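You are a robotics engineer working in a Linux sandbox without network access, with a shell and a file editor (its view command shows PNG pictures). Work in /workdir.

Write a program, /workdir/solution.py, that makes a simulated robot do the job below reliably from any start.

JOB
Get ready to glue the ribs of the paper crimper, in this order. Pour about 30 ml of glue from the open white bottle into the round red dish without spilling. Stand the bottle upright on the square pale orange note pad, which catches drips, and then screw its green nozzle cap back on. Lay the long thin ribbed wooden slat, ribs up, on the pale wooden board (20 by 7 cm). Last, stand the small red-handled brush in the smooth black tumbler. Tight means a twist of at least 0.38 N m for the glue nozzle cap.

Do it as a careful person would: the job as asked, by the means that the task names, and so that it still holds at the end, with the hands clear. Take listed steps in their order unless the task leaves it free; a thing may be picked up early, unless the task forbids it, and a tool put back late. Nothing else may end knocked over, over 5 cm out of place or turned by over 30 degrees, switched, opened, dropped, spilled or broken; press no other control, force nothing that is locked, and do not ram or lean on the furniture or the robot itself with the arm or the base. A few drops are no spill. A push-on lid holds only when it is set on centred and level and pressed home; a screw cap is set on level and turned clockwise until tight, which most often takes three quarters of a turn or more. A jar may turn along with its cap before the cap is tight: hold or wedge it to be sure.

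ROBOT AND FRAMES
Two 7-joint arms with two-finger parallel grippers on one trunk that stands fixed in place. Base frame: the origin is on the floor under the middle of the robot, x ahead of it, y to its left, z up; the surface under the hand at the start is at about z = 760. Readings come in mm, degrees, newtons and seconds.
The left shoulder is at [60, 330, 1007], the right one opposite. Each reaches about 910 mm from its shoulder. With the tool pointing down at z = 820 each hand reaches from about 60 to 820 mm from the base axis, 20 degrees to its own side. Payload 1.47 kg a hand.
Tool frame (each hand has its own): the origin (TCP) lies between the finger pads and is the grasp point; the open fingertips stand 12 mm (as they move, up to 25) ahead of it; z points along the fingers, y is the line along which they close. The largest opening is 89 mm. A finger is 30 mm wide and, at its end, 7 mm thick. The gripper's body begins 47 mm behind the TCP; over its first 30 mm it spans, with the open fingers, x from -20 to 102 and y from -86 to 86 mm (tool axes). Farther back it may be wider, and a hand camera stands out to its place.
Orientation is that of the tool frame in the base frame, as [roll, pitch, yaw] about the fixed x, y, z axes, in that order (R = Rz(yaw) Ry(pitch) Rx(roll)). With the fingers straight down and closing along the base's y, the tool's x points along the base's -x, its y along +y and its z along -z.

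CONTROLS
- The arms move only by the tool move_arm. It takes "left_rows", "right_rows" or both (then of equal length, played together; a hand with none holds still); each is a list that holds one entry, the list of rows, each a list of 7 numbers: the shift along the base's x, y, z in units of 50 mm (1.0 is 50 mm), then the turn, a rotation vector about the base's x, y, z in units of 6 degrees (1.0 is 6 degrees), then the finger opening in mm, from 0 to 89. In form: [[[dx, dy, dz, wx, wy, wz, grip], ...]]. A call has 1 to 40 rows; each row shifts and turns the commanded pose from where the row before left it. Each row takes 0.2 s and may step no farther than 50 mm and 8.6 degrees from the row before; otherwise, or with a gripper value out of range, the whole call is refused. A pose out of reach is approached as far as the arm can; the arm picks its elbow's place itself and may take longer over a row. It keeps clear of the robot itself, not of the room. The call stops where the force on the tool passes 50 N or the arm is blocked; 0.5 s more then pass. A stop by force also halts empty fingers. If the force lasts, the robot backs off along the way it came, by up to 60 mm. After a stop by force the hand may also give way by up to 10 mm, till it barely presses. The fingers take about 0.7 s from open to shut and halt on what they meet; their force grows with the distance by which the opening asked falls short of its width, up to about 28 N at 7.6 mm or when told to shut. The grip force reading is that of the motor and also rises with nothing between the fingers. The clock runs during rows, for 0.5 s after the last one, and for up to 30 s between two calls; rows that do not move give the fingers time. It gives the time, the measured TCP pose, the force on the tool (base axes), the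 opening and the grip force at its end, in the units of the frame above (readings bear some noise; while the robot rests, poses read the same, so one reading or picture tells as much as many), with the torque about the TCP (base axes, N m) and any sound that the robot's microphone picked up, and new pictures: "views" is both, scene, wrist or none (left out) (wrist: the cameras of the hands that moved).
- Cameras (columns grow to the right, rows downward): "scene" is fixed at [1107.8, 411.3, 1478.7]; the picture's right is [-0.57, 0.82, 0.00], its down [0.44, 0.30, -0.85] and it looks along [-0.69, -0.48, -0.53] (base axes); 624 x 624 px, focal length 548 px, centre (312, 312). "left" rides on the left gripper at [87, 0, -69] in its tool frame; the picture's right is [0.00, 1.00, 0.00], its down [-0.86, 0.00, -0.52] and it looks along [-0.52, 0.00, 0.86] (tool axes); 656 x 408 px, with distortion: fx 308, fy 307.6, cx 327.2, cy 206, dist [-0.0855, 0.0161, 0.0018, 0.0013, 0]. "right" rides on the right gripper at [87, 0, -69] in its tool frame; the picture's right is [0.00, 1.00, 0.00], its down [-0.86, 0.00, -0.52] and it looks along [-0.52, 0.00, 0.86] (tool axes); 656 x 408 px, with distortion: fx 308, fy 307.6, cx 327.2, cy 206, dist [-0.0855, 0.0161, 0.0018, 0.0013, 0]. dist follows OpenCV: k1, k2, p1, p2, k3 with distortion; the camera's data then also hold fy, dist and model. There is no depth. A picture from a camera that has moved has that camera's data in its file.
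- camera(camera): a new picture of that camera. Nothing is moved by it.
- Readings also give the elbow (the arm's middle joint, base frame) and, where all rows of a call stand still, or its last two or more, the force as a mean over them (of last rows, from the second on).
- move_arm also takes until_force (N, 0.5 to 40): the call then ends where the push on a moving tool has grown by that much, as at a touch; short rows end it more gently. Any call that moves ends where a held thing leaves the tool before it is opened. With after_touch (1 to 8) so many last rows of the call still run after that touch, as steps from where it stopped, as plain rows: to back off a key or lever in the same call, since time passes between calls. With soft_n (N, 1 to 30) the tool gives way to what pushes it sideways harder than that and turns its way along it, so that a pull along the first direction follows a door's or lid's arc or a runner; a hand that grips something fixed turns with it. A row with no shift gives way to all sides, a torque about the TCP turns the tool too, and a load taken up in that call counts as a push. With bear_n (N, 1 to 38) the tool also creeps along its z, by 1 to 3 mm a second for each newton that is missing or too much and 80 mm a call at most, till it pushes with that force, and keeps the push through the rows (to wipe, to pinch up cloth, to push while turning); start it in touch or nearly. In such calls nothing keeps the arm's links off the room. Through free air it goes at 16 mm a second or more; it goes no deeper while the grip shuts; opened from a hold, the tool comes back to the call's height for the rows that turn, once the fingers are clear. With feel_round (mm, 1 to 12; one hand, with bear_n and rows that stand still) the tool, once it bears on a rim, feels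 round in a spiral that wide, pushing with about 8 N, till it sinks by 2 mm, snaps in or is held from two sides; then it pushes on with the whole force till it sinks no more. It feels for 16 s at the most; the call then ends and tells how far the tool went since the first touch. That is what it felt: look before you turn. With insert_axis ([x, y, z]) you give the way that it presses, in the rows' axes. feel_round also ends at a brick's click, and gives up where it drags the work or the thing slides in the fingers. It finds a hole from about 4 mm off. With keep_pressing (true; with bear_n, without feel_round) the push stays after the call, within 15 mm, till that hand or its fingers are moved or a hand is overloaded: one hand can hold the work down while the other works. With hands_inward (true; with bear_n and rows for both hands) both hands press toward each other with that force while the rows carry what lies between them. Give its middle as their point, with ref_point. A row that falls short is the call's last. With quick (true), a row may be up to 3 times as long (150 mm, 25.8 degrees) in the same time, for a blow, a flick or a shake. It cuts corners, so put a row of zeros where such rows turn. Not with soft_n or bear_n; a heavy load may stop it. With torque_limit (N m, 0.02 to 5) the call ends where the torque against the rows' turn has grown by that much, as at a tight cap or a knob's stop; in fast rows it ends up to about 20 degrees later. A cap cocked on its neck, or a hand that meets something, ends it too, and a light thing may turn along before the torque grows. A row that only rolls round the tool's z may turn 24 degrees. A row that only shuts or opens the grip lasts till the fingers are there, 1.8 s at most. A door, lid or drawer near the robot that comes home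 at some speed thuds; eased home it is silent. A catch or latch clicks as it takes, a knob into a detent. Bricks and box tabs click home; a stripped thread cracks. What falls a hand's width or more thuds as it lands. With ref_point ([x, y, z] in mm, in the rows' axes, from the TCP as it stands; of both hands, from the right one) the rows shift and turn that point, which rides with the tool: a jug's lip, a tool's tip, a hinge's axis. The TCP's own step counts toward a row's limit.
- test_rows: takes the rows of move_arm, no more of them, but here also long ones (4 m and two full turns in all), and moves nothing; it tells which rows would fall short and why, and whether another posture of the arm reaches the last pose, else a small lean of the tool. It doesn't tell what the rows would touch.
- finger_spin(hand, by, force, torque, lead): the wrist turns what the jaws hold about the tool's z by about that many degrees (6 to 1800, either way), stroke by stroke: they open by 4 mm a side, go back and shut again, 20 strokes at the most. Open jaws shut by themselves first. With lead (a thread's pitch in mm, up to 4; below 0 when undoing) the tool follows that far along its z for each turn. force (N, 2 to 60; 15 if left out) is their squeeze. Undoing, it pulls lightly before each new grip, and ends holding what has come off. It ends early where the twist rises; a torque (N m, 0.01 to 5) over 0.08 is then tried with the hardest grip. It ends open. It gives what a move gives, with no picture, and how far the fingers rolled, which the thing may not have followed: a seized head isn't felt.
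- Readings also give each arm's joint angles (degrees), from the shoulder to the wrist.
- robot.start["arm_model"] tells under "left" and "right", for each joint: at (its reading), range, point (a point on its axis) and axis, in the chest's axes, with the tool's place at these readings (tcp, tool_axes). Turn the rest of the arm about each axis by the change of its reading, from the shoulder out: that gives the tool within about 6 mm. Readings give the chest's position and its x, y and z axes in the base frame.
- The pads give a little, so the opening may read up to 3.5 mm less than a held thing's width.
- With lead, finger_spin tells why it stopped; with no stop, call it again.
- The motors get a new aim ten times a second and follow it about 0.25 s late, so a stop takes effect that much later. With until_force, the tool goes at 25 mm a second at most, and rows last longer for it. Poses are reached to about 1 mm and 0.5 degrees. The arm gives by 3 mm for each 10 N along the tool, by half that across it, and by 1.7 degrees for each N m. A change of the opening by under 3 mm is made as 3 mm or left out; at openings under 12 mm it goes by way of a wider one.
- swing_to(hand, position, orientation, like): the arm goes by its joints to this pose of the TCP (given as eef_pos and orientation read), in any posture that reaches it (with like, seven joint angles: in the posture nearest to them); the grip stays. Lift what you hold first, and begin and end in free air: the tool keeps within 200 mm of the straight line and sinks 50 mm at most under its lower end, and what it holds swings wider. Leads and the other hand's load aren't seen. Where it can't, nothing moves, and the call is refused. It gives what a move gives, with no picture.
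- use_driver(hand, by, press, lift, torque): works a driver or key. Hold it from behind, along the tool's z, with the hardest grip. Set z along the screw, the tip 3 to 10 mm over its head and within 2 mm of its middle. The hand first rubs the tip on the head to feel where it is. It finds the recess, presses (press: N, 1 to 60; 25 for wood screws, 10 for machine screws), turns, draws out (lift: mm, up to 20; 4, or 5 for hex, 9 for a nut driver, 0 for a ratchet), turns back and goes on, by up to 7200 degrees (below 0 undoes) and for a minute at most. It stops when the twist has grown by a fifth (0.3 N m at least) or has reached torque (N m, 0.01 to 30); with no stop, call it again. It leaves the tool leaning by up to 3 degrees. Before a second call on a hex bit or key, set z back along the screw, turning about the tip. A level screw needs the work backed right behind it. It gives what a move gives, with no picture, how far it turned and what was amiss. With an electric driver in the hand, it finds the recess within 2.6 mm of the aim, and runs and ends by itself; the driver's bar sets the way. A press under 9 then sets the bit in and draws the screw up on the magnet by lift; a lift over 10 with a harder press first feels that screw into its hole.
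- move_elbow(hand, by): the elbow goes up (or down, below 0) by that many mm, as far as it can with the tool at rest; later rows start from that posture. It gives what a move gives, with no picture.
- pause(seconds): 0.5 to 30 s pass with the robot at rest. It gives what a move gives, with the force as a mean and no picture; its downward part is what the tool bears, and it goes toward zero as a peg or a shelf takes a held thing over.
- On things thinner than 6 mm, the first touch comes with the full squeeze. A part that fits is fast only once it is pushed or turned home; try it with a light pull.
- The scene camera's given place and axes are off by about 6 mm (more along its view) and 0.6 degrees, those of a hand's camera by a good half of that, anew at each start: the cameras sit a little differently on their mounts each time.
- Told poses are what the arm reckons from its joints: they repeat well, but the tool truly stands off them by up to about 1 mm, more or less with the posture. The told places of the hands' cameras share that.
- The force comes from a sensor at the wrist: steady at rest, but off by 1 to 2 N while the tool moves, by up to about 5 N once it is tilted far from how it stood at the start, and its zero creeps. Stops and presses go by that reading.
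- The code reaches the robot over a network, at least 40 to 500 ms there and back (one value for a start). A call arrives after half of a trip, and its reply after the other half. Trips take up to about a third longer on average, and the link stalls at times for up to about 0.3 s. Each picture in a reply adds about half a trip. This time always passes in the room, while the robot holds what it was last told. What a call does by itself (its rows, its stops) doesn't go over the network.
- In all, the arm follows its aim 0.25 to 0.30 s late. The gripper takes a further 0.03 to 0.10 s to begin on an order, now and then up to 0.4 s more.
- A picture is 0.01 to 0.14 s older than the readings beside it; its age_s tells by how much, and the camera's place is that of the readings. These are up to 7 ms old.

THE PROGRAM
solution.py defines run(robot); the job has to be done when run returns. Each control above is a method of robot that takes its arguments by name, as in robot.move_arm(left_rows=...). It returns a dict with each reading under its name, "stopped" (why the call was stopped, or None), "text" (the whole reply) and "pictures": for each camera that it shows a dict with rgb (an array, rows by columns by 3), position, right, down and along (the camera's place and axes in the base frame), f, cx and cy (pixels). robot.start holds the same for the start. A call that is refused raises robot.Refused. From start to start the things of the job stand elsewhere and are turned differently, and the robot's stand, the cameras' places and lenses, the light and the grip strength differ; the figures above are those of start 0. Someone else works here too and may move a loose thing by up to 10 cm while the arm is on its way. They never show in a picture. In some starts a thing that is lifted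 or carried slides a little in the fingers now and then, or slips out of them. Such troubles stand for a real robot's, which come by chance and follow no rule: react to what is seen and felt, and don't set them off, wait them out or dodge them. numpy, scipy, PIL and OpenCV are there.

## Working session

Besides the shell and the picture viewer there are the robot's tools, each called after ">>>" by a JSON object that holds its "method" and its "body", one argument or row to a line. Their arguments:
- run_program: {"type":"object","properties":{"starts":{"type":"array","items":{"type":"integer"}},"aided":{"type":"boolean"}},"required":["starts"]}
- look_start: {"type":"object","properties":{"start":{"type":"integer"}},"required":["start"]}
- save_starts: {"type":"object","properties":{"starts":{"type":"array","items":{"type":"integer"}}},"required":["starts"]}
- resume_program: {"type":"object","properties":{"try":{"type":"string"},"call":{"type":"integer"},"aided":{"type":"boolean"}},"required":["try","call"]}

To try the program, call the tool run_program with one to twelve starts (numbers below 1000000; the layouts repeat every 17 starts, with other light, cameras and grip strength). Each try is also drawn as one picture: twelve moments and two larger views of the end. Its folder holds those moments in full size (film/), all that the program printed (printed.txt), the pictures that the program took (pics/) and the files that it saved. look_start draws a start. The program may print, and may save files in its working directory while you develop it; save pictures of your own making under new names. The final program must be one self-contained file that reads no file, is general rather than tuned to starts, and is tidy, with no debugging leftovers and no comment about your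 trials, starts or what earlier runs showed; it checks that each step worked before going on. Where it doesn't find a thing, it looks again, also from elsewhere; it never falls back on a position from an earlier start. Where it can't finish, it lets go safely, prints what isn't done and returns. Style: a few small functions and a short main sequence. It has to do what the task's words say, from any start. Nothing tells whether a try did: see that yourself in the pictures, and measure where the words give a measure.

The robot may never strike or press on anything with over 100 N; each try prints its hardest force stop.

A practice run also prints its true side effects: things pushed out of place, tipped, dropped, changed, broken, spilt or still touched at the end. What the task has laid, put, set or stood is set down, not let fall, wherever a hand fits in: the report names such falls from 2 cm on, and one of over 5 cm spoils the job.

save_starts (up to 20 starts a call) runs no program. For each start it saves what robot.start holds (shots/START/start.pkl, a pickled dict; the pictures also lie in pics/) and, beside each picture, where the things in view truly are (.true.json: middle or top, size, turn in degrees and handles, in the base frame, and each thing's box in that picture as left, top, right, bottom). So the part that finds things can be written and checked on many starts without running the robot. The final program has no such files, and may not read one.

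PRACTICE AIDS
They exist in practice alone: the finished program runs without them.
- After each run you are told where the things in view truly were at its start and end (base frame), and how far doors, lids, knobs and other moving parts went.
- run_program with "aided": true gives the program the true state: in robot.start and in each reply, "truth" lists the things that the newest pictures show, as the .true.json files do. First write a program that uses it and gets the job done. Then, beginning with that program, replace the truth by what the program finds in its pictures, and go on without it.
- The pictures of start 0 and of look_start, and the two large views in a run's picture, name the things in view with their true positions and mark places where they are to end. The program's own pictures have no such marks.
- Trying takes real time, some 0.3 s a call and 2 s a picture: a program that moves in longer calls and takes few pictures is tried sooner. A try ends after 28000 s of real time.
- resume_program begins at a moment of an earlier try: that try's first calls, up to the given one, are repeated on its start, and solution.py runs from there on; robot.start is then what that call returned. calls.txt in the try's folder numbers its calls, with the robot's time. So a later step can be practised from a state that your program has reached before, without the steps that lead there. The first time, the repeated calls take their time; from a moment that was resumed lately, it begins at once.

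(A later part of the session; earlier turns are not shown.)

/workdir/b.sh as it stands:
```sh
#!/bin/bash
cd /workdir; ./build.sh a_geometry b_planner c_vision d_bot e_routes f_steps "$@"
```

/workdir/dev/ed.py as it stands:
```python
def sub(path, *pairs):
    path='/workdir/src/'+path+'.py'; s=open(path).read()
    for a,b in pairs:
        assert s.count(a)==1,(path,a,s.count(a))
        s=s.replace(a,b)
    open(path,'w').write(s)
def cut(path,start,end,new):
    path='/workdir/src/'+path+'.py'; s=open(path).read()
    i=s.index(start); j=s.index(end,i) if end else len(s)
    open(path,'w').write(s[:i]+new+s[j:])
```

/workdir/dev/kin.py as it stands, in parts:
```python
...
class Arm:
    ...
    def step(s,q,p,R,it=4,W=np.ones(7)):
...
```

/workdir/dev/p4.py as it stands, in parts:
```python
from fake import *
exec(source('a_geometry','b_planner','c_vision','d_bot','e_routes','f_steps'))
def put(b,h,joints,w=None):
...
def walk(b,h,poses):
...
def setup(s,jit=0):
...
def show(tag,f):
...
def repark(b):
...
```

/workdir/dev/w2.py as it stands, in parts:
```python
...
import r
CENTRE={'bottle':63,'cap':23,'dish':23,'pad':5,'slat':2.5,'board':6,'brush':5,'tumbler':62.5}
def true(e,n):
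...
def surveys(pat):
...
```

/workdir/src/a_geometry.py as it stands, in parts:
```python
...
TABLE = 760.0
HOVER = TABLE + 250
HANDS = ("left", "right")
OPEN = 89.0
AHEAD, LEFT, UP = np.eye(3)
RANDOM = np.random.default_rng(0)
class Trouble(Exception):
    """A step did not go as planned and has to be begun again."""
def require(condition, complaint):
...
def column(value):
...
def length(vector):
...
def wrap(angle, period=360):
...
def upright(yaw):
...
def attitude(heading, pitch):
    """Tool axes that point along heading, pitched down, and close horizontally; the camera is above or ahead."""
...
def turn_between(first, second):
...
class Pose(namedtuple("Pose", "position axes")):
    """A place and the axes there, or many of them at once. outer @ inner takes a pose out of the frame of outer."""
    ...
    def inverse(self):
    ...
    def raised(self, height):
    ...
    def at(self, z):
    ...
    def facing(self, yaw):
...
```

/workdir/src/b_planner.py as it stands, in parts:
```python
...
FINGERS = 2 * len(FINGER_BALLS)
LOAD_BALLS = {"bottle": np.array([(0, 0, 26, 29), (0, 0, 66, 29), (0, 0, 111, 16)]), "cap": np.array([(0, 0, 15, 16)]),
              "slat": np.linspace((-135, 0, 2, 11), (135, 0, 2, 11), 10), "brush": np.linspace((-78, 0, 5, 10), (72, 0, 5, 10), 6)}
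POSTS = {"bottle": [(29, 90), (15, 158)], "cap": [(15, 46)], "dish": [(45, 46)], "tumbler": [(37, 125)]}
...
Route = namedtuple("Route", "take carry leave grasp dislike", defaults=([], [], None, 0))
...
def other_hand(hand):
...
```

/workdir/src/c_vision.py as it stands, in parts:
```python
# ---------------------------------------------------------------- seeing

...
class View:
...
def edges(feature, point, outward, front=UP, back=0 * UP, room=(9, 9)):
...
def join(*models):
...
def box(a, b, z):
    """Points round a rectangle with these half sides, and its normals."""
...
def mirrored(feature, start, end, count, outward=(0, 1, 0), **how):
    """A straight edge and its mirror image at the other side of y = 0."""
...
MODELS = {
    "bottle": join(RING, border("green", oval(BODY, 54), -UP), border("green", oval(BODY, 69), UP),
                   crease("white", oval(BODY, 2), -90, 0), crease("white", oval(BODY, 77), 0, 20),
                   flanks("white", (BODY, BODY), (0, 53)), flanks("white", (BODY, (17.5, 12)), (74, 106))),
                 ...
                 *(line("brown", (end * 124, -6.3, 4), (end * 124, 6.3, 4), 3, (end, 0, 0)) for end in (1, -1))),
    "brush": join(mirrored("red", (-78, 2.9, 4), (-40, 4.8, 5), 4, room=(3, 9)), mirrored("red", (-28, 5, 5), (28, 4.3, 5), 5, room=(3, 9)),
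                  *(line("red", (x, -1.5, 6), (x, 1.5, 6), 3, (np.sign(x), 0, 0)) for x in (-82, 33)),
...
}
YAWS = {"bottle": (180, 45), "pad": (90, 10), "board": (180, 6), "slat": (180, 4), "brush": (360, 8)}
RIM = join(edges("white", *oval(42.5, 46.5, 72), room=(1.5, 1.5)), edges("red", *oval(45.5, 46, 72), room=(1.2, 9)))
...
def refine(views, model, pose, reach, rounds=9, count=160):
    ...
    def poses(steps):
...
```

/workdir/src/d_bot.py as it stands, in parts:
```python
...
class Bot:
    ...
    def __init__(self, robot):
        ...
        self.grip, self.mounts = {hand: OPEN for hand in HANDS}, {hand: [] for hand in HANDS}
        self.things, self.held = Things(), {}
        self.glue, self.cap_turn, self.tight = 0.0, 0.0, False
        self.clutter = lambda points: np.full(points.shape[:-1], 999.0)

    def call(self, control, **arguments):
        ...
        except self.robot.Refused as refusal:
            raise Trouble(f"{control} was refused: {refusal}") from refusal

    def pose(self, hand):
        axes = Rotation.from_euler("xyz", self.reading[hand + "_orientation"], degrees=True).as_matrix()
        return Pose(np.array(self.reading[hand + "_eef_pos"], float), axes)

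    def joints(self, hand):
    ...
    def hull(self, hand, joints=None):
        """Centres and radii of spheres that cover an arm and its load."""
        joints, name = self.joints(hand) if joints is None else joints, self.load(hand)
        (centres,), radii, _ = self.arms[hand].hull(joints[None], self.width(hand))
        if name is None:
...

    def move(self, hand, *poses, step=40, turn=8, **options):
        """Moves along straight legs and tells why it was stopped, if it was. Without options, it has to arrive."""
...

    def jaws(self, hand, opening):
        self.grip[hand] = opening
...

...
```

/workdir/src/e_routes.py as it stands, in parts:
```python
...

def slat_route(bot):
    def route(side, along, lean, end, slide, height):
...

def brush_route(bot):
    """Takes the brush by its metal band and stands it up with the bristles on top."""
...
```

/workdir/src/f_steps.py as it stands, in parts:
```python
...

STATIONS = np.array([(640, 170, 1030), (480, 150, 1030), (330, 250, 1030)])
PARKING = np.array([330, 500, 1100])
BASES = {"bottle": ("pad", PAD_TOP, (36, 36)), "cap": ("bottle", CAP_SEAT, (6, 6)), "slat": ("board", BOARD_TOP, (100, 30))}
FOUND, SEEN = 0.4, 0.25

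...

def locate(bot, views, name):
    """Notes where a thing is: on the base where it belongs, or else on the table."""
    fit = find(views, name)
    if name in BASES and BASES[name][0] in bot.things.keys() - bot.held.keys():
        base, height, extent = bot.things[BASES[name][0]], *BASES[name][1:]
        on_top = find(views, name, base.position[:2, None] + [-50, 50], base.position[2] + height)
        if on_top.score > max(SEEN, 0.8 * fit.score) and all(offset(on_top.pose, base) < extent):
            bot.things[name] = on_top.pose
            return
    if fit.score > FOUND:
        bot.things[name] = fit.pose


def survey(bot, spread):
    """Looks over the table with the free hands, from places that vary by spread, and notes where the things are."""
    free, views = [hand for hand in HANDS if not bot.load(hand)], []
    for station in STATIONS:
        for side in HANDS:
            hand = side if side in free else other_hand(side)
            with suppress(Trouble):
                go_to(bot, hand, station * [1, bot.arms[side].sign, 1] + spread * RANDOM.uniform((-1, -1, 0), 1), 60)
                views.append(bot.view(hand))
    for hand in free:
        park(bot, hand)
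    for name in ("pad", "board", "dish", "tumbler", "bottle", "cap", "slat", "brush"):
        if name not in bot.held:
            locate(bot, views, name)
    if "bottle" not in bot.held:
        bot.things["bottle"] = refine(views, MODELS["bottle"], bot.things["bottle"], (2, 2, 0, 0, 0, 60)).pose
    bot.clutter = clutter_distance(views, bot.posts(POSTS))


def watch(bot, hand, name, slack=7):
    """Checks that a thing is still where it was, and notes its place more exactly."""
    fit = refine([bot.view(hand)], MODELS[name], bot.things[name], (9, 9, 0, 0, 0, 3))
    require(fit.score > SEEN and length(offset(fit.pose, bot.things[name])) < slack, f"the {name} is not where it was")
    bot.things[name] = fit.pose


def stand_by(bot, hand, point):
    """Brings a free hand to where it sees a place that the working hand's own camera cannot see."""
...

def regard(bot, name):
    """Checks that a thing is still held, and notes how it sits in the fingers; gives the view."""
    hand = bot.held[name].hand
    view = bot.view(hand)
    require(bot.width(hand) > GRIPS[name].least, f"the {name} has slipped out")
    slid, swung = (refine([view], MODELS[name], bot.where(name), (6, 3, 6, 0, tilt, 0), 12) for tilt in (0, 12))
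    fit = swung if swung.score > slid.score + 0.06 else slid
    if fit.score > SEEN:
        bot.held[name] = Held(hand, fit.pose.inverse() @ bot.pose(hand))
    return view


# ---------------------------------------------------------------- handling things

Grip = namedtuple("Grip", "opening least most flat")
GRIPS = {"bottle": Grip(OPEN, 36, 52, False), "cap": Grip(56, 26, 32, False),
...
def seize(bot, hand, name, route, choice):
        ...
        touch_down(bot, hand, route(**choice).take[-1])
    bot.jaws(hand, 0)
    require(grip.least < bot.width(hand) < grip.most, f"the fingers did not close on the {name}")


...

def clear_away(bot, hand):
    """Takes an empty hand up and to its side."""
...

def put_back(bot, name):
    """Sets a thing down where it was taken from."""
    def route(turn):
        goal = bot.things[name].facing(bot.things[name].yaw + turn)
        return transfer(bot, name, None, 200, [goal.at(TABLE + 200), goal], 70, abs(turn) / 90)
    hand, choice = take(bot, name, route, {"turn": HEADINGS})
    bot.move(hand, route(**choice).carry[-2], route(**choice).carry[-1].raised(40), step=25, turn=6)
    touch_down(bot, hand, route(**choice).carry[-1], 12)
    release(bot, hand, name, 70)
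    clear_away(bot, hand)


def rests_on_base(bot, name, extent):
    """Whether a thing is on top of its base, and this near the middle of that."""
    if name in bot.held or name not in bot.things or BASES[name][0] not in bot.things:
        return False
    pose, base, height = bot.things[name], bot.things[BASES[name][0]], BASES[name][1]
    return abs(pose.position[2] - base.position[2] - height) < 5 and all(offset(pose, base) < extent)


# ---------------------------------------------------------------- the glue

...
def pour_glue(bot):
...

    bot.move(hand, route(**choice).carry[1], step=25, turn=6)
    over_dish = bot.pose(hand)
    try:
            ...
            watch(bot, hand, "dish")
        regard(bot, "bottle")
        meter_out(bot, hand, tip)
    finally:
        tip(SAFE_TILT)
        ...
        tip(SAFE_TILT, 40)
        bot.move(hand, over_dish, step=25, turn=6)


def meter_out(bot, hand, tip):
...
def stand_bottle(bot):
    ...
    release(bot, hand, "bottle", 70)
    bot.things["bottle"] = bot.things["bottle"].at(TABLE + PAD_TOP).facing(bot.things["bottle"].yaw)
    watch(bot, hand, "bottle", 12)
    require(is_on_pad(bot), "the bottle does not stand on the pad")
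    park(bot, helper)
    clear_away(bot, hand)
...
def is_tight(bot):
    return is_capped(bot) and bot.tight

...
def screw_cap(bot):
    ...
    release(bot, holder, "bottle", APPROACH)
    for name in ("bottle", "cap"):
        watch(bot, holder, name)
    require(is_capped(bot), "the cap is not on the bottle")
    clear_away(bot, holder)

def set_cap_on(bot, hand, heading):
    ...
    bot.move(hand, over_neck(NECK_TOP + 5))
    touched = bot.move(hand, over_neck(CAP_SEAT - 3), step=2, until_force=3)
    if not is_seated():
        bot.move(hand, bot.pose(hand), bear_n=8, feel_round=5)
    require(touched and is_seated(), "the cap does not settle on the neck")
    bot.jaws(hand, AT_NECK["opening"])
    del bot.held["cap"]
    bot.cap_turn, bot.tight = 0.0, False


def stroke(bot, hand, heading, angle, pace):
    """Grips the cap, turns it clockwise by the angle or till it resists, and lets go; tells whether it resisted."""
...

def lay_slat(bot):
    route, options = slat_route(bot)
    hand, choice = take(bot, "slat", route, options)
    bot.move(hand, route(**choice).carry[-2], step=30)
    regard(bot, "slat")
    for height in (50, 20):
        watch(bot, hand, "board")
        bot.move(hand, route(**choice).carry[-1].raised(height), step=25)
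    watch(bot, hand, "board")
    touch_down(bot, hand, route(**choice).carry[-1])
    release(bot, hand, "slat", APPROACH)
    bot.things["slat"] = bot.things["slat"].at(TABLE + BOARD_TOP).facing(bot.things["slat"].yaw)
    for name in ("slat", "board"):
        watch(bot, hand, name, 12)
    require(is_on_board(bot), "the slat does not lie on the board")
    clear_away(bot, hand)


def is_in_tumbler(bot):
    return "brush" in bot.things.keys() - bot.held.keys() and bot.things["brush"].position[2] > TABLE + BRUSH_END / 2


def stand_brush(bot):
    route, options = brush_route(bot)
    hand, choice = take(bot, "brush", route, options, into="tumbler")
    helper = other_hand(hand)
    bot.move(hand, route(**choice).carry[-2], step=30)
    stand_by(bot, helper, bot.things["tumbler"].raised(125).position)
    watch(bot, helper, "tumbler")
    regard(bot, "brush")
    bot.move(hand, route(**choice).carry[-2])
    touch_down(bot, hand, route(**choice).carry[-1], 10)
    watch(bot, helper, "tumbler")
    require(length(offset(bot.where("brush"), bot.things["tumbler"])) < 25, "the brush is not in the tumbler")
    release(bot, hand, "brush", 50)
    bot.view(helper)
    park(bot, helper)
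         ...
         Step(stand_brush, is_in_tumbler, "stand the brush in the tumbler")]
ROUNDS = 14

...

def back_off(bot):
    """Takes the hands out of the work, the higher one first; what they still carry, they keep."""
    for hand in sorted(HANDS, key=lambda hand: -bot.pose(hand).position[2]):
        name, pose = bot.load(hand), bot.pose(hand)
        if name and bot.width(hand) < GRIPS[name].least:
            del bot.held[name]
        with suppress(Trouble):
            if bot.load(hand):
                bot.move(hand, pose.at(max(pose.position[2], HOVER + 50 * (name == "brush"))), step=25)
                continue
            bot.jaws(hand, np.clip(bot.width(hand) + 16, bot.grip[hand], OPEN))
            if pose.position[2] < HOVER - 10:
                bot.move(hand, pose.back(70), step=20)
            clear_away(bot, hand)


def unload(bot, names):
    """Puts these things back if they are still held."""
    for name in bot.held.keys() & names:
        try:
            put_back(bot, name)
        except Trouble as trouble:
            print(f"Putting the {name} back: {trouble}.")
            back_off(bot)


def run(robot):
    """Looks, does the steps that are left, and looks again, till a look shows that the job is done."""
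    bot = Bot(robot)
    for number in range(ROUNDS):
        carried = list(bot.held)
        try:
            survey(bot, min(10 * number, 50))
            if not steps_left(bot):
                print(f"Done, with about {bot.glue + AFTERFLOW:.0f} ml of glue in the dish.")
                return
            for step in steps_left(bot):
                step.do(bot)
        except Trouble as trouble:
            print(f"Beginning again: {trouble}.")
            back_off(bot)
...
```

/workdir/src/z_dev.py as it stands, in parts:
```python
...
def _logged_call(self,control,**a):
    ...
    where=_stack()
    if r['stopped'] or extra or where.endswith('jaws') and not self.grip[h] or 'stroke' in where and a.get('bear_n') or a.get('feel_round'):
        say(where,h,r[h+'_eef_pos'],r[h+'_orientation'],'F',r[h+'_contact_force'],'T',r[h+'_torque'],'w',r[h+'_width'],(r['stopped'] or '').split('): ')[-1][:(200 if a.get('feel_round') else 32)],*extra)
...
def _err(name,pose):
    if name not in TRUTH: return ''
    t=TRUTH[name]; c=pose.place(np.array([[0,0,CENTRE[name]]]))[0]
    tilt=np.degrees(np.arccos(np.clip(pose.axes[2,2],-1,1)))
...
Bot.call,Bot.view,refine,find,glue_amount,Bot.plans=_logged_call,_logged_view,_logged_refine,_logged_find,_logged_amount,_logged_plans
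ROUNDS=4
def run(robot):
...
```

```bash
cd /workdir/dev && export OMP_NUM_THREADS=1 OPENBLAS_NUM_THREADS=1 && python - <<'E'
from ed import *
sub('b_planner',('''LOAD_BALLS = {"bottle": np.array([(0, 0, 26, 29), (0, 0, 66, 29), (0, 0, 111, 16)]), "cap": np.array([(0, 0, 15, 16)]),
              "slat": np.linspace((-135, 0, 2, 11), (135, 0, 2, 11), 10), "brush": np.linspace((-78, 0, 5, 10), (72, 0, 5, 10), 6)}''',
'''SLAT_BALLS = np.linspace((-135, 0, 2, 11), (135, 0, 2, 11), 10)
LOAD_BALLS = {"bottle": np.array([(0, 0, 26, 29), (0, 0, 66, 29), (0, 0, 111, 16)]), "cap": np.array([(0, 0, 15, 16)]),
              "slat": SLAT_BALLS, "upturned slat": SLAT_BALLS, "brush": np.linspace((-78, 0, 5, 10), (72, 0, 5, 10), 6)}'''))
sub('c_vision',('''    "brush": join(mirrored("red"''','''    "upturned slat": edges("pale", *box(146, 10, 5)),
    "brush": join(mirrored("red"'''),('"slat": (180, 4), "brush"','"slat": (180, 4), "upturned slat": (180, 4), "brush"'))
sub('d_bot',('''        self.things, self.held = Things(), {}
''','''        self.things, self.held, self.placed = Things(), {}, set()
'''),
('''            raise Trouble(f"{control} was refused: {refusal}") from refusal
''','''            raise Trouble(f"{control} was refused: {refusal}") from refusal
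        require(not self.lost(), f"the {' and the '.join(self.lost())} slipped out of the fingers")

    def lost(self):
        return [name for name, held in self.held.items() if self.width(held.hand) < 8]
'''),
('''        """Centres and radii of spheres that cover an arm and its load."""
        joints, name = self.joints(hand) if joints is None else joints, self.load(hand)
''','''        """Centres and radii of spheres that cover an arm and its load, or only the arm at other joint angles."""
        joints, name = (self.joints(hand), self.load(hand)) if joints is None else (joints, None)
'''))
cut('d_bot','    def move(self','    def jaws','''    def is_at(self, hand, goal, slack):
        miss = goal.inverse() @ self.pose(hand)
        return length(miss.position) < slack and length(turn_between(np.eye(3), miss.axes)) < slack / 2

    def play(self, hand, poses, step=40, turn=8, **options):
        """Moves along straight legs through these poses; tells why it was stopped, if it was."""
        rows = []
        for start, end in zip([self.pose(hand), *poses], poses):
            shift, spin = end.position - start.position, turn_between(start.axes, end.axes)
            count = int(max(length(shift) / step, length(spin) / turn)) + 1
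            rows += [[*(shift / count / 50).tolist(), *(spin / count / 6).tolist(), float(self.grip[hand])]] * count
        for first in range(0, len(rows), 40):
            self.call("move_arm", **{hand + "_rows": [rows[first:first + 40]]}, **options)
            if self.reading["stopped"]:
                return self.reading["stopped"]
        return ""

    def move(self, hand, *poses, **pace):
        """Moves through free air. Rows count from the last aim, which a press leaves off, so a miss is made up once."""
        stop = self.play(hand, poses, **pace)
        if not (stop or self.is_at(hand, poses[-1], 3)) and length(self.reading[hand + "_contact_force"]) < 8:
            stop = self.play(hand, poses[-1:], **pace)
        require(self.is_at(hand, poses[-1], 8), f"the {hand} hand did not arrive {stop}".strip())

''')
cut('e_routes','def slat_route','def brush_route','''SLAT_CHOICES = {"side": [0, 180], "along": np.arange(-80, 81, 10), "lean": [0, 0, 0, -3, 3, -6, 6, -12, 12], "end": [0, 180],
                "height": [30, 60, 100, 150, 190]}


def slat_grasp(side, along, lean):
    """The fingertips reach to the table and pinch the slat's edges."""
    return Pose(column(along) * AHEAD + 24.5 * UP, attitude(side, 90 + lean))


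def slat_route(bot):
    def route(side, along, lean, end, height, slide):
        board = bot.things["board"]
        goal = board.facing(board.yaw + end) @ Pose(column(slide) * AHEAD + BOARD_TOP * UP, np.eye(3))
        return transfer(bot, "slat", slat_grasp(side, along, lean), height, [goal.at(TABLE + height), goal], 40,
                        (along / 60) ** 2 + abs(lean) / 3 + (slide / 15) ** 2 + height / 100)
    return route, {**SLAT_CHOICES, "slide": [0, 0, 0, -10, 10, -20, 20]}


def offer_route(bot):
    """Takes the upturned slat and holds it level across the robot's front."""
    def route(side, along, lean, end, height, out):
        goal = Pose(column(out) * AHEAD + HOVER * UP, upright(90 + end))
        return transfer(bot, "upturned slat", slat_grasp(side, along, lean), height, [goal], 40, (along / 25) ** 2 + abs(lean) / 3)
    return route, {**SLAT_CHOICES, "out": [400, 450, 500]}


def roll_route(bot, hand):
    """Comes to the offered slat's end, with the fingers over and under it, rolls half a turn and leaves."""
    end = Pose(bot.where("upturned slat").raised(2.5).position, attitude(-90 * bot.arms[hand].sign, 0)).back(130)

    def route(way):
        rolls = [end @ Pose(0 * UP, upright(way * angle)) for angle in (90, 0, -90)]
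        return Route(approach(rolls[0]) + rolls[1:] + [rolls[2].back(APPROACH)])
    return route, {"way": [1, -1]}


''')
sub('f_steps',
("STATIONS = np.array([(640, 170, 1030), (480, 150, 1030), (330, 250, 1030)])","STATIONS = np.array([(640, 170, 1030), (480, 130, 1030), (260, 110, 1060), (380, 290, 1030)])"),
('''"slat": ("board", BOARD_TOP, (100, 30))}
FOUND, SEEN = 0.4, 0.25''','''
         "slat": ("board", BOARD_TOP, (100, 30)), "upturned slat": ("board", BOARD_TOP, (100, 30))}
SEEN = 0.18'''),('(6, 6)), \n','(6, 6)),\n'))
cut('f_steps','def locate','def stand_by','''def locate(bot, views, name):
    """Notes where a thing is: on the base where it belongs, on the table or, though it shows less well, where it was."""
    need, before, fit = 0.55 if name == "cap" else 0.4, bot.things.pop(name, None), find(views, name)
    if name in BASES and BASES[name][0] in bot.things.keys() - bot.held.keys():
        base, height, extent = bot.things[BASES[name][0]], *BASES[name][1:]
        on_top = find(views, name, base.position[:2, None] + [-70, 70], base.position[2] + height)
        if on_top.score > 0.75 * max(need, fit.score) and all(offset(on_top.pose, base) < extent):
            fit, need = on_top, 0
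    if fit.score > need:
        bot.things[name] = fit.pose
    elif before and refine(views, MODELS[name], before, (3, 3, 0, 0, 0, 1)).score > 0.7 * need:
        bot.things[name] = before


def survey(bot, spread):
    """Looks over the table with the free hands, from places that vary by spread, and notes where the things are."""
    free, views = [hand for hand in HANDS if not bot.load(hand)], []
    for station in STATIONS:
        for side in HANDS:
            hand = side if side in free else other_hand(side)
            with suppress(Trouble):
                go_to(bot, hand, station * [1, bot.arms[side].sign, 1] + spread * RANDOM.uniform((-1, -1, 0), 1), 60)
                views.append(bot.view(hand))
    for hand in free:
        park(bot, hand)
    require(views, "the table cannot be seen")
    for name in ("pad", "board", "dish", "tumbler", "bottle", "cap", "slat", "upturned slat", "brush"):
        if name not in bot.held and not (name == "upturned slat" and "slat" in bot.things):
            locate(bot, views, name)
    if "bottle" in bot.things.keys() - bot.held.keys():
        bot.things["bottle"] = refine(views, MODELS["bottle"], bot.things["bottle"], (2, 2, 0, 0, 0, 60)).pose
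    bot.clutter = clutter_distance(views, bot.posts(POSTS))


def watch(bot, hand, name):
    """Checks that a thing is still where it was, and notes its place more exactly."""
    fit, slack = refine([bot.view(hand)], MODELS[name], bot.things[name], (9, 9, 0, 0, 0, 3)), 7 + MODELS[name].point.max(0) / 10
    require(fit.score > SEEN and all(offset(fit.pose, bot.things[name]) < slack[:2]), f"the {name} is not where it was")
    bot.things[name] = fit.pose


''')
cut('f_steps','def regard','# ------','''def regard(bot, name):
    """Notes how a thing sits in the fingers; gives the view."""
    hand = bot.held[name].hand
    view = bot.view(hand)
    slid, swung = (refine([view], MODELS[name], bot.where(name), (6, 3, 6, 0, tilt, 0), 12) for tilt in (0, 12))
    fit = swung if swung.score > slid.score + 0.06 else slid
    require(fit.score > SEEN, f"the {name} does not show in the fingers")
    bot.held[name] = Held(hand, fit.pose.inverse() @ bot.pose(hand))
    return view


''')
cut('f_steps','Grip = named','def clear_away','''Grip = namedtuple("Grip", "opening least most flat waiting")
Grip.__doc__ = "The opening before a grasp, the widths in it, whether the thing lies flat, and how high a hand waits with it."
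GRIPS = {"bottle": Grip(OPEN, 36, 52, False, 250), "cap": Grip(56, 26, 32, False, 250), "brush": Grip(36, 12, 19, True, 300),
         "slat": Grip(36, 16, 23, True, 60), "upturned slat": Grip(36, 16, 23, True, 60)}


def touch_down(bot, hand, goal, slack=7):
    """Lowers a hand till it bears on something, which has to be at about the goal."""
    require(not bot.play(hand, [goal.raised(slack + 3)], step=5, until_force=5), f"the {hand} hand met something too soon")
    require(bot.play(hand, [goal.raised(-slack)], step=2, until_force=3), f"the {hand} hand met nothing")


def shut_on(bot, hand, name):
    bot.jaws(hand, 0)
    require(GRIPS[name].least < bot.width(hand) < GRIPS[name].most, f"the fingers did not close on the {name}")


def seize(bot, hand, name, route, choice):
    """Closes in on a thing, looking at it anew on the way, and shuts the fingers on it."""
    grip = GRIPS[name]
    for back in (APPROACH, 65, 35, 22 * grip.flat):
        watch(bot, hand, name)
        bot.grip[hand] = grip.opening
        bot.move(hand, route(**choice).take[-1].back(back), step=30)
    if grip.flat:
        touch_down(bot, hand, route(**choice).take[-1], 15)
    shut_on(bot, hand, name)


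def take(bot, name, route, options, hands=HANDS, count=600, **how):
    """Picks a thing up unless it is held, and lifts it; gives the hand and the choice for the rest of the route."""
    how.update(handled=name, opening=GRIPS[name].opening, count=count)
    if name in bot.held:
        _, hand, choice, *_ = bot.plans([bot.held[name].hand], route, options, swing=False, **how)[0]
    else:
        _, hand, choice, *_ = bot.swing(hands, route, options, **how)
        seize(bot, hand, name, route, choice)
        bot.held[name] = Held(hand, route(**choice).grasp)
        bot.placed.discard(name)
    bot.move(hand, route(**choice).carry[0], step=25)
    return hand, choice


def release(bot, hand, name, back):
    """Opens the fingers and draws them back."""
    bot.things[name] = bot.where(name)
    bot.held.pop(name, None)
    bot.placed.add(name)
    bot.jaws(hand, GRIPS[name].opening + 6 * GRIPS[name].flat)
    bot.move(hand, bot.pose(hand).back(back), step=20)


''')
cut('f_steps','def put_back','# -------','''def put_back(bot, name):
    """Sets a thing down where it was taken from."""
    def route(turn, height):
        goal = bot.things[name].facing(bot.things[name].yaw + turn)
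        return transfer(bot, name, None, height, [goal.at(TABLE + height), goal], 70, abs(turn) / 90 + height / 200)
    hand, choice = take(bot, name, route, {"turn": HEADINGS, "height": [40, 100, 150] if GRIPS[name].flat else [150, 200]})
    bot.move(hand, route(**choice).carry[-2], route(**choice).carry[-1].raised(25), step=25, turn=6)
    touch_down(bot, hand, route(**choice).carry[-1], 15)
    release(bot, hand, name, 70)
    clear_away(bot, hand)


def rests_on_base(bot, name, extent):
    """Whether a thing was set down, is on top of its base, and is this near the middle of that."""
    if name not in bot.placed or not {name, BASES[name][0]} <= bot.things.keys():
        return False
    pose, base, height = bot.things[name], bot.things[BASES[name][0]], BASES[name][1]
    return abs(pose.position[2] - base.position[2] - height) < 5 and all(offset(pose, base) < extent)


''')
sub('f_steps',('''    bot.move(hand, route(**choice).carry[1], step=25, turn=6)
    over_dish''','''    regard(bot, "bottle")
    bot.move(hand, route(**choice).carry[1], step=25, turn=6)
    over_dish'''),
('''        bot.move(hand, over_dish, step=25, turn=6)
''','''        bot.move(hand, over_dish, step=25, turn=6)
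    stand_bottle(bot)
'''),
('''    bot.things["bottle"] = bot.things["bottle"].at(TABLE + PAD_TOP).facing(bot.things["bottle"].yaw)
    watch(bot, hand, "bottle", 12)
    require(is_on_pad(bot), "the bottle does not stand on the pad")
''',''),
('''    return is_capped(bot) and bot.tight''','''    return bot.tight'''),
('''    for name in ("bottle", "cap"):
        watch(bot, holder, name)
    require(is_capped(bot), "the cap is not on the bottle")
''',''),
('''    touched = bot.move(hand, over_neck(CAP_SEAT - 3), step=2, until_force=3)
    if not is_seated():
        bot.move(hand, bot.pose(hand), bear_n=8, feel_round=5)
''','''    touched = bot.play(hand, [over_neck(CAP_SEAT - 3)], step=2, until_force=3)
    for feeling in ({}, {"feel_round": 5}):
        if not is_seated():
            bot.play(hand, [bot.pose(hand)] * 5, bear_n=6, **feeling)
'''),
('''    bot.jaws(hand, AT_NECK["opening"])
    del bot.held["cap"]
    bot.cap_turn, bot.tight = 0.0, False
''','''    del bot.held["cap"]
    bot.placed.add("cap")
    bot.cap_turn = 0.0
    bot.jaws(hand, AT_NECK["opening"])
'''),
('''    bot.jaws(hand, 0)
    require(GRIPS["cap"].least < bot.width(hand) < GRIPS["cap"].most, "the fingers did not close on the cap")
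    stop = bot.move(hand, Pose(bot.pose(hand).position, end.axes), turn''','''    shut_on(bot, hand, "cap")
    stop = bot.play(hand, [Pose(bot.pose(hand).position, end.axes)], turn'''))
cut('f_steps','def lay_slat','def is_in_tumbler','''def lay_slat(bot):
    if "slat" not in bot.things:
        turn_slat_over(bot)
    route, options = slat_route(bot)
    hand, choice = take(bot, "slat", route, options)
    bot.move(hand, route(**choice).carry[-2], route(**choice).carry[-1].raised(15), step=30)
    touch_down(bot, hand, route(**choice).carry[-1], 9)
    release(bot, hand, "slat", 40)
    clear_away(bot, hand)


def turn_slat_over(bot):
    """One hand offers the upturned slat and lets go, the other rolls it over by its end, the first takes it again."""
    offer, options = offer_route(bot)
    hand, choice = take(bot, "upturned slat", offer, options)
    bot.move(hand, offer(**choice).carry[-1], step=30)
    helper, grasp, hold = other_hand(hand), bot.held["upturned slat"].grasp, bot.pose(hand)
    roll, options = roll_route(bot, helper)
    _, before, *rolls, after = roll(**bot.swing([helper], roll, options, opening=40, beside=bot.joints(hand)).choice).take
    bot.grip[helper] = 40
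    bot.move(helper, before, rolls[0], step=20)
    bot.jaws(helper, 0)
    require(bot.width(helper) > 1.5, "the other hand has missed the slat")
    del bot.held["upturned slat"]
    bot.jaws(hand, 50)
    bot.move(hand, hold.raised(30))
    bot.move(helper, *rolls[1:])
    bot.move(hand, hold.raised(-3), step=15)
    shut_on(bot, hand, "slat")
    bot.things["slat"], bot.held["slat"] = bot.things.pop("upturned slat"), Held(hand, grasp)
    bot.jaws(helper, 40)
    bot.move(helper, after, step=20)
    clear_away(bot, helper)


''')
cut('f_steps','def is_in_tumbler','def stand_brush','''def is_in_tumbler(bot):
    return "brush" in bot.placed and "brush" not in bot.things


''')
cut('f_steps','def back_off',None,'''def back_off(bot):
    """Takes the hands out of the work, the higher one first; what they still carry, they keep."""
    for name in bot.lost():
        del bot.held[name]
    for hand in sorted(HANDS, key=lambda hand: -bot.pose(hand).position[2]):
        name, pose = bot.load(hand), bot.pose(hand)
        with suppress(Trouble):
            if name:
                bot.move(hand, pose.at(max(pose.position[2], TABLE + GRIPS[name].waiting)), step=25)
                continue
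            bot.jaws(hand, np.clip(bot.width(hand) + 16, bot.grip[hand], OPEN))
            if pose.position[2] < HOVER - 10:
                bot.move(hand, pose.back(70), step=20)
            clear_away(bot, hand)


def unload(bot, names):
    """Puts these things back if they are still held."""
    for name in bot.held.keys() & names:
        try:
            put_back(bot, name)
        except Trouble as trouble:
            print(f"Putting the {name} back: {trouble}.")
            back_off(bot)


def give_up(bot):
    """Frees the hands; what cannot be put back is set down right where it is."""
    unload(bot, list(bot.held))
    for name, (hand, _) in list(bot.held.items()):
        with suppress(Trouble):
            bot.play(hand, [bot.pose(hand).at(TABLE)], step=5, until_force=4)
            release(bot, hand, name, 70)
    back_off(bot)
    print("Not done:", "; ".join(step.words for step in steps_left(bot)) or "the last look over the table")


def run(robot):
    """Looks over the table and does the first step that is left, till a look shows that none is."""
    bot, troubles = Bot(robot), 0
    for _ in range(ROUNDS):
        carried = list(bot.held)
        try:
            survey(bot, min(20 * troubles, 50))
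            if not steps_left(bot):
                print(f"Done, with about {bot.glue + AFTERFLOW:.0f} ml of glue in the dish.")
                return
            steps_left(bot)[0].do(bot)
        except Trouble as trouble:
            print(f"Beginning again: {trouble}.")
            troubles += 1
            back_off(bot)
            unload(bot, carried + ["slat", "upturned slat"])
    give_up(bot)
''')
sub('f_steps',("ROUNDS = 14","ROUNDS = 20"))
sub('z_dev',("ROUNDS=4","ROUNDS=9"),("'brush':5,'tumbler':62.5}","'brush':5,'tumbler':62.5,'upturned slat':2.5}"),
("""    if name not in TRUTH: return ''
    t=TRUTH[name];""","""    if name.split()[-1] not in TRUTH: return ''
    t=TRUTH[name.split()[-1]];"""),("or a.get('feel_round'):","or a.get('bear_n') or 'turn_slat' in where:"))
E
cd ..; ./b.sh; python dev/chk.py; cat dev/p4.py
```

```text
1314 ../solution.py
undefined set()
unused ['run']
from fake import *
exec(source('a_geometry','b_planner','c_vision','d_bot','e_routes','f_steps'))
def put(b,h,joints,w=None):
    b.reading[h+'_joint angles']=joints; t=b.arms[h].forward(joints[None])[0]
    b.reading[h+'_eef_pos']=t.position[0]; b.reading[h+'_orientation']=Rotation.from_matrix(t.axes[0]).as_euler('xyz',degrees=True)
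    if w: b.reading[h+'_width']=w
def walk(b,h,poses):
    j=b.joints(h)[None]
    for g in poses:
        s=b.arms[h].forward(j)[0]; tr=turn_between(s.axes[0],g.axes)
        for k in np.linspace(0,1,14)[1:]:
            j,_=b.arms[h].follow(j,Pose(s.position+k*(g.position-s.position),(turn_matrix(k*tr)@s.axes[0])[None]),3)
    put(b,h,j[0])
def setup(s,jit=0):
    b=Bot(Robot(s)); T=truth(s)
    for k,n in NAMES.items():
        x=T[k]; b.things[n]=Pose(np.array([*x['centre'][:2],760.]),upright(x['yaw']))
    b.parked={}
    for h,sg in(('left',1),('right',-1)):
        pl=b.plans([h],lambda hd:Route([Pose(PARKING*[1,sg,1.],attitude(hd,90))]),{'hd':[0]},count=200)[0]
        put(b,h,pl.first); b.parked[h]=pl.first
    return b
def show(tag,f):
    t=time.time()
    try:
        pl=f()[0]; print(f'  {tag:7s} {time.time()-t:.1f}s cost {pl.cost:.2f} {pl.hand}',{k:int(v) for k,v in pl.choice.items()},pl.first.round().astype(int)); return pl
    except Trouble as e: print('  ',tag,'FAIL',time.time()-t)
def repark(b):
    b.held.clear()
    for h in HANDS: put(b,h,b.parked[h],OPEN)
def layout(s):
    b=setup(s); t=b.things; print(s)
    r,o=bottle_route(b,True); pl=show('bottle',lambda:b.plans(HANDS,r,o,handled='bottle',into='dish',count=1500))
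    if pl:
        R=r(**pl.choice); h=pl.hand; put(b,h,pl.first,40); walk(b,h,R.take+R.carry[:-2]); b.held['bottle']=Held(h,R.grasp)
        r,o=bottle_route(b,False); pl=show('stand',lambda:b.plans([h],r,o,swing=False,handled='bottle'))
    if pl:
        walk(b,h,r(**pl.choice).carry); g=other_hand(h)
        show('look',lambda:b.plans([g],*lookout_route(b,g,t['pad'].raised(10).position),count=400))
    t['bottle']=t['pad'].raised(10).facing(pl.choice['stand']-b.held['bottle'].grasp.heading if pl else 0); repark(b)
    r,o=hold_route(b); pl=show('hold',lambda:plan_holds(b))
    if pl:
        h=pl.hand; g=other_hand(h)
        show('cap',lambda:b.plans([g],*cap_route(b),opening=56,handled='cap'))
        put(b,h,pl.first,40); walk(b,h,r(**pl.choice).take)
        show('cap2',lambda:b.plans([g],*cap_route(b),opening=56,handled='cap'))
        t.pop('cap'); show('screw',lambda:b.plans([g],*screw_route(b,b.pose(h)),handled='bottle',opening=40,room=15))
    repark(b)
    show('slat',lambda:b.plans(HANDS,*slat_route(b),opening=36,handled='slat'))
    for d in(0,180):
        t['brush']=t['brush'].facing(t['brush'].yaw+d); r,o=brush_route(b); repark(b)
        pl=show('brush',lambda:b.plans(HANDS,r,o,opening=36,into='tumbler',handled='brush'))
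        if pl:
            R=r(**pl.choice); h=pl.hand; put(b,h,pl.first,16); walk(b,h,R.take+R.carry); b.held['brush']=Held(h,R.grasp); g=other_hand(h)
            show('look',lambda:b.plans([g],*lookout_route(b,g,t['tumbler'].raised(125).position),count=400))
if __name__=='__main__':
    for s in map(int,sys.argv[1:]): layout(s)
```

```bash
cd /workdir/dev && export OMP_NUM_THREADS=1 OPENBLAS_NUM_THREADS=1 && cat > p7.py <<'E'
from p4 import *
b=setup(0)
for h in HANDS:
    repark(b)
    for st in STATIONS:
        pos=st*[1,b.arms[h].sign,1.]
        pl=show('station',lambda:b.plans([h],lambda heading:Route([Pose(pos,attitude(heading,60))],dislike=abs(heading)/30),{'heading':np.arange(-20,21,10)},count=200)); put(b,h,pl.first)
for s in (0,3,5,7,8,12):
  for src in ('slat','board'):
    b=setup(s); t=b.things; print(s,src); t['bottle']=t['pad'].raised(10); t.pop('cap'); t['upturned slat']=t[src].facing(t[src].yaw+(40 if src=='board' else 0)); t.pop('slat')
    r,o=offer_route(b); pl=show('offer',lambda:b.plans(HANDS,r,o,opening=36,handled='upturned slat'))
    if not pl: continue
    R=r(**pl.choice); h=pl.hand; put(b,h,pl.first,20); walk(b,h,R.take+R.carry); b.held['upturned slat']=Held(h,R.grasp); g=other_hand(h)
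    show('roll',lambda:b.plans([g],*roll_route(b,g),opening=40,beside=b.joints(h)))
    b.held={'slat':Held(h,R.grasp)}; t['slat']=t.pop('upturned slat')
    show('lay',lambda:b.plans([h],*slat_route(b),swing=False,opening=36,handled='slat'))
E
python p7.py > /tmp/p7.txt & cat > w6.py <<'E'
from w2 import *
import r
class B: pass
for run,S in surveys(['012_start105','013_start107','013_start105','013_start108']):
    if run.startswith('012') and S[0]['n']>170: continue
    V=[view(e) for e in S]; T=S[-1]['truth']; out=[]
    for n,z in (('upturned slat',760),('upturned slat',772),('bottle',770)):
        f=find(V,n,z=z) if z==760 else find(V,n,np.array(T['board' if z==772 else 'pad']['centre'][:2])[:,None]+[-70,70],z); t=T[n.split()[-1]]
        out.append(f"{n[:3]}{z} {f.score:.2f} {np.round((f.pose.position-t['centre'])[:2])} {wrap(f.pose.yaw-t['yaw'],180):.0f}")
    print(run,S[0]['n'],T['slat']['tilt'],*out,sep=' | ',flush=True)
E
python w6.py; wait; cat /tmp/p7.txt
```

```text
012_start105 | 2 | 0 | upt760 0.57 [2. 2.] 1 | upt772 0.31 [-104.  -48.] 8 | bot770 0.06 [-300.   -4.] 77
012_start105 | 131 | 177 | upt760 0.59 [ 7. -6.] 2 | upt772 0.58 [4. 1.] 1 | bot770 0.55 [-2.  2.] 6
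012_start105 | 154 | 177 | upt760 0.53 [13. -5.] 1 | upt772 0.52 [7. 2.] 1 | bot770 0.53 [-1.  1.] -0
013_start107 | 2 | 0 | upt760 0.47 [-158. -225.] -6 | upt772 0.49 [-159. -225.] -6 | bot770 0.13 [  9. -18.] 52
013_start107 | 122 | 2 | upt760 0.35 [-312.  338.] 4 | upt772 0.43 [ 19. -49.] -1 | bot770 0.40 [2. 1.] -7
013_start107 | 138 | 180 | upt760 0.39 [ 13. -52.] -11 | upt772 0.62 [  6. -25.] -0 | bot770 0.44 [ 1. -1.] -0
013_start107 | 161 | 180 | upt760 0.41 [ 12. -53.] -13 | upt772 0.58 [ 3. -1.] -0 | bot770 0.43 [ 1. -0.] -1
013_start105 | 2 | 0 | upt760 0.58 [2. 2.] 1 | upt772 0.31 [-103.  -48.] 9 | bot770 0.07 [-297.   37.] -85
013_start105 | 106 | 0 | upt760 0.59 [3. 3.] 0 | upt772 0.31 [-104.  -47.] 8 | bot770 0.53 [-1.  2.] 5
013_start105 | 141 | 0 | upt760 0.33 [-352.  200.] 1 | upt772 0.24 [  8. -19.] -4 | bot770 0.53 [-1.  3.] -1
013_start105 | 178 | 3 | upt760 0.35 [-316.  -62.] -32 | upt772 0.28 [-218.  -60.] -34 | bot770 0.54 [-2.  2.] 3
013_start108 | 2 | 0 | upt760 0.48 [-103. -240.] 34 | upt772 0.45 [-105. -239.] 32 | bot770 0.13 [-139. -127.] 52
013_start108 | 35 | 0 | upt760 0.48 [-105. -240.] 33 | upt772 0.46 [-106. -238.] 32 | bot770 0.12 [-130. -126.] -11
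013_start108 | 74 | 0 | upt760 0.40 [-105. -238.] 34 | upt772 0.37 [-107. -239.] 32 | bot770 0.19 [  4. -71.] 67
013_start108 | 143 | 0 | upt760 0.43 [-106. -240.] 33 | upt772 0.40 [-109. -239.] 30 | bot770 0.55 [2. 1.] -1
  station 0.1s cost 0.21 left {'heading': 0} [ -5   5  23 112 -18  36  30]
  station 0.0s cost 0.08 left {'heading': 0} [  0 -23  28 137  -5  37  32]
  station 0.0s cost 0.13 left {'heading': 0} [ 19 -63  32 150  10  65  38]
  station 0.0s cost 0.12 left {'heading': 0} [  2 -57   7 160   3  47   5]
  station 0.1s cost 0.20 right {'heading': 0} [  3   5  14 112 -17  36  29]
  station 0.0s cost 0.08 right {'heading': 0} [ 11 -21  17 137 -13  37  38]
  station 0.0s cost 0.13 right {'heading': 0} [ 36 -56  21 150  -6  65  53]
  station 0.0s cost 0.12 right {'heading': 0} [ 26 -58 -13 159 -25  51  27]
0 slat
  offer   0.5s cost 0.21 right {'side': 0, 'along': 0, 'lean': 0, 'end': 180, 'height': 150, 'out': 400} [ 19  17 -19  89   6  75 -88]
  roll    0.6s cost 0.61 left {'way': 1} [  99  -73 -102  119 -158  -57  -22]
  lay     0.1s cost 5.14 right {'side': 180, 'along': -10, 'lean': 0, 'end': 180, 'height': 190, 'slide': 0} [ 65  -1 -21 107   0  74 134]
0 board
  offer   0.8s cost 0.38 right {'side': 180, 'along': 10, 'lean': 0, 'end': 180, 'height': 60, 'out': 500} [ 40  10 -22  98   4  72  57]
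  roll    0.6s cost 1.11 left {'way': -1} [ -46   52   39   97 -124  -80  136]
  lay     0.5s cost 0.30 right {'side': 0, 'along': 0, 'lean': 0, 'end': 180, 'height': 30, 'slide': 0} [ 38  13  -2  90   0  77 -54]
3 slat
  offer   0.5s cost 0.26 right {'side': 0, 'along': 0, 'lean': 0, 'end': 180, 'height': 100, 'out': 500} [ 13  17 -11  89   3  75 101]
  roll    0.7s cost 1.08 left {'way': -1} [ -46   52   39   97 -124  -80  136]
  lay     0.3s cost 4.96 right {'side': 180, 'along': 0, 'lean': 0, 'end': 180, 'height': 190, 'slide': 20} [ 37  14  -1  88   0  78 127]
3 board
  offer   0.5s cost 0.36 right {'side': 180, 'along': 10, 'lean': 0, 'end': 0, 'height': 190, 'out': 450} [ 14  14 -11  93   3  74  53]
  roll    0.7s cost 0.72 left {'way': -1} [ -54   47   42  112 -124  -79  129]
  lay     0.3s cost 5.52 right {'side': 0, 'along': -20, 'lean': 0, 'end': 0, 'height': 190, 'slide': -20} [ 38   8   3  97   0  76 131]
5 slat
  offer   0.9s cost 4.84 left {'side': 180, 'along': 40, 'lean': 0, 'end': 180, 'height': 100, 'out': 500} [-14  45  66  69 -40  90 -45]
  roll    0.7s cost 1.11 right {'way': 1} [ -46   52   39   97 -124  -80  136]
   lay FAIL 0.2860710620880127
5 board
  offer   0.8s cost 0.23 right {'side': 0, 'along': 0, 'lean': 0, 'end': 0, 'height': 190, 'out': 450} [  25    5   -3  104    0   71 -103]
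  roll    0.6s cost 0.76 left {'way': -1} [ -54   47   42  112 -124  -79  129]
  lay     0.1s cost 5.36 right {'side': 0, 'along': 30, 'lean': 0, 'end': 0, 'height': 190, 'slide': 0} [ 37   6   3  98   0  75 -49]
7 slat
  offer   0.8s cost 4.85 right {'side': 180, 'along': 20, 'lean': -12, 'end': 0, 'height': 60, 'out': 500} [12 16 13 93 -7 59 13]
  roll    0.7s cost 1.15 left {'way': -1} [ -46   52   39   97 -124  -80  136]
  lay     0.3s cost 0.33 right {'side': 180, 'along': 10, 'lean': 0, 'end': 180, 'height': 30, 'slide': 0} [ 48  25  -8  72  -6  91 131]
7 board
  offer   0.9s cost 0.41 right {'side': 0, 'along': 10, 'lean': 0, 'end': 180, 'height': 100, 'out': 500} [14 20  7 85 -3 76 70]
  roll    0.9s cost 1.16 left {'way': -1} [ -46   52   39   97 -124  -80  136]
  lay     0.4s cost 0.33 right {'side': 180, 'along': -10, 'lean': 0, 'end': 0, 'height': 30, 'slide': 0} [ 29  13   8  90  -2  77 127]
8 slat
  offer   0.5s cost 0.32 right {'side': 180, 'along': 0, 'lean': 0, 'end': 0, 'height': 30, 'out': 400} [  3  17   3  88  -1  75 -83]
  roll    0.7s cost 0.59 left {'way': -1} [ -61   42   44  124 -125  -77  124]
  lay     0.3s cost 1.00 right {'side': 180, 'along': 0, 'lean': 0, 'end': 0, 'height': 100, 'slide': 0} [ 45  -1  -1 107   0  74 134]
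8 board
  offer   0.5s cost 0.29 right {'side': 0, 'along': 0, 'lean': 0, 'end': 0, 'height': 60, 'out': 400} [ 106  -56  -77  100  -54   95 -139]
  roll    0.6s cost 0.61 left {'way': -1} [ -61   41   44  124 -125  -78  123]
  lay     0.5s cost 1.03 right {'side': 0, 'along': -10, 'lean': 0, 'end': 0, 'height': 100, 'slide': 0} [139 -26 -81 106 -26  80 -26]
12 slat
  offer   0.8s cost 0.30 right {'side': 0, 'along': 0, 'lean': 0, 'end': 0, 'height': 150, 'out': 400} [ 22  26   0  75   0  79 110]
  roll    0.6s cost 0.61 left {'way': -1} [ -61   42   44  124 -125  -77  123]
  lay     0.4s cost 1.00 right {'side': 180, 'along': 0, 'lean': 0, 'end': 180, 'height': 100, 'slide': 0} [ 20  -1  24 107   0  74 -46]
12 board
  offer   0.6s cost 0.26 right {'side': 180, 'along': 0, 'lean': 0, 'end': 180, 'height': 60, 'out': 500} [  39    1  -39  109    1   70 -143]
  roll    0.6s cost 1.09 left {'way': -1} [ -46   52   39   97 -124  -80  136]
  lay     0.4s cost 1.57 right {'side': 0, 'along': -10, 'lean': 0, 'end': 0, 'height': 150, 'slide': 0} [ 62  16 -30  88   8  78 -59]
```

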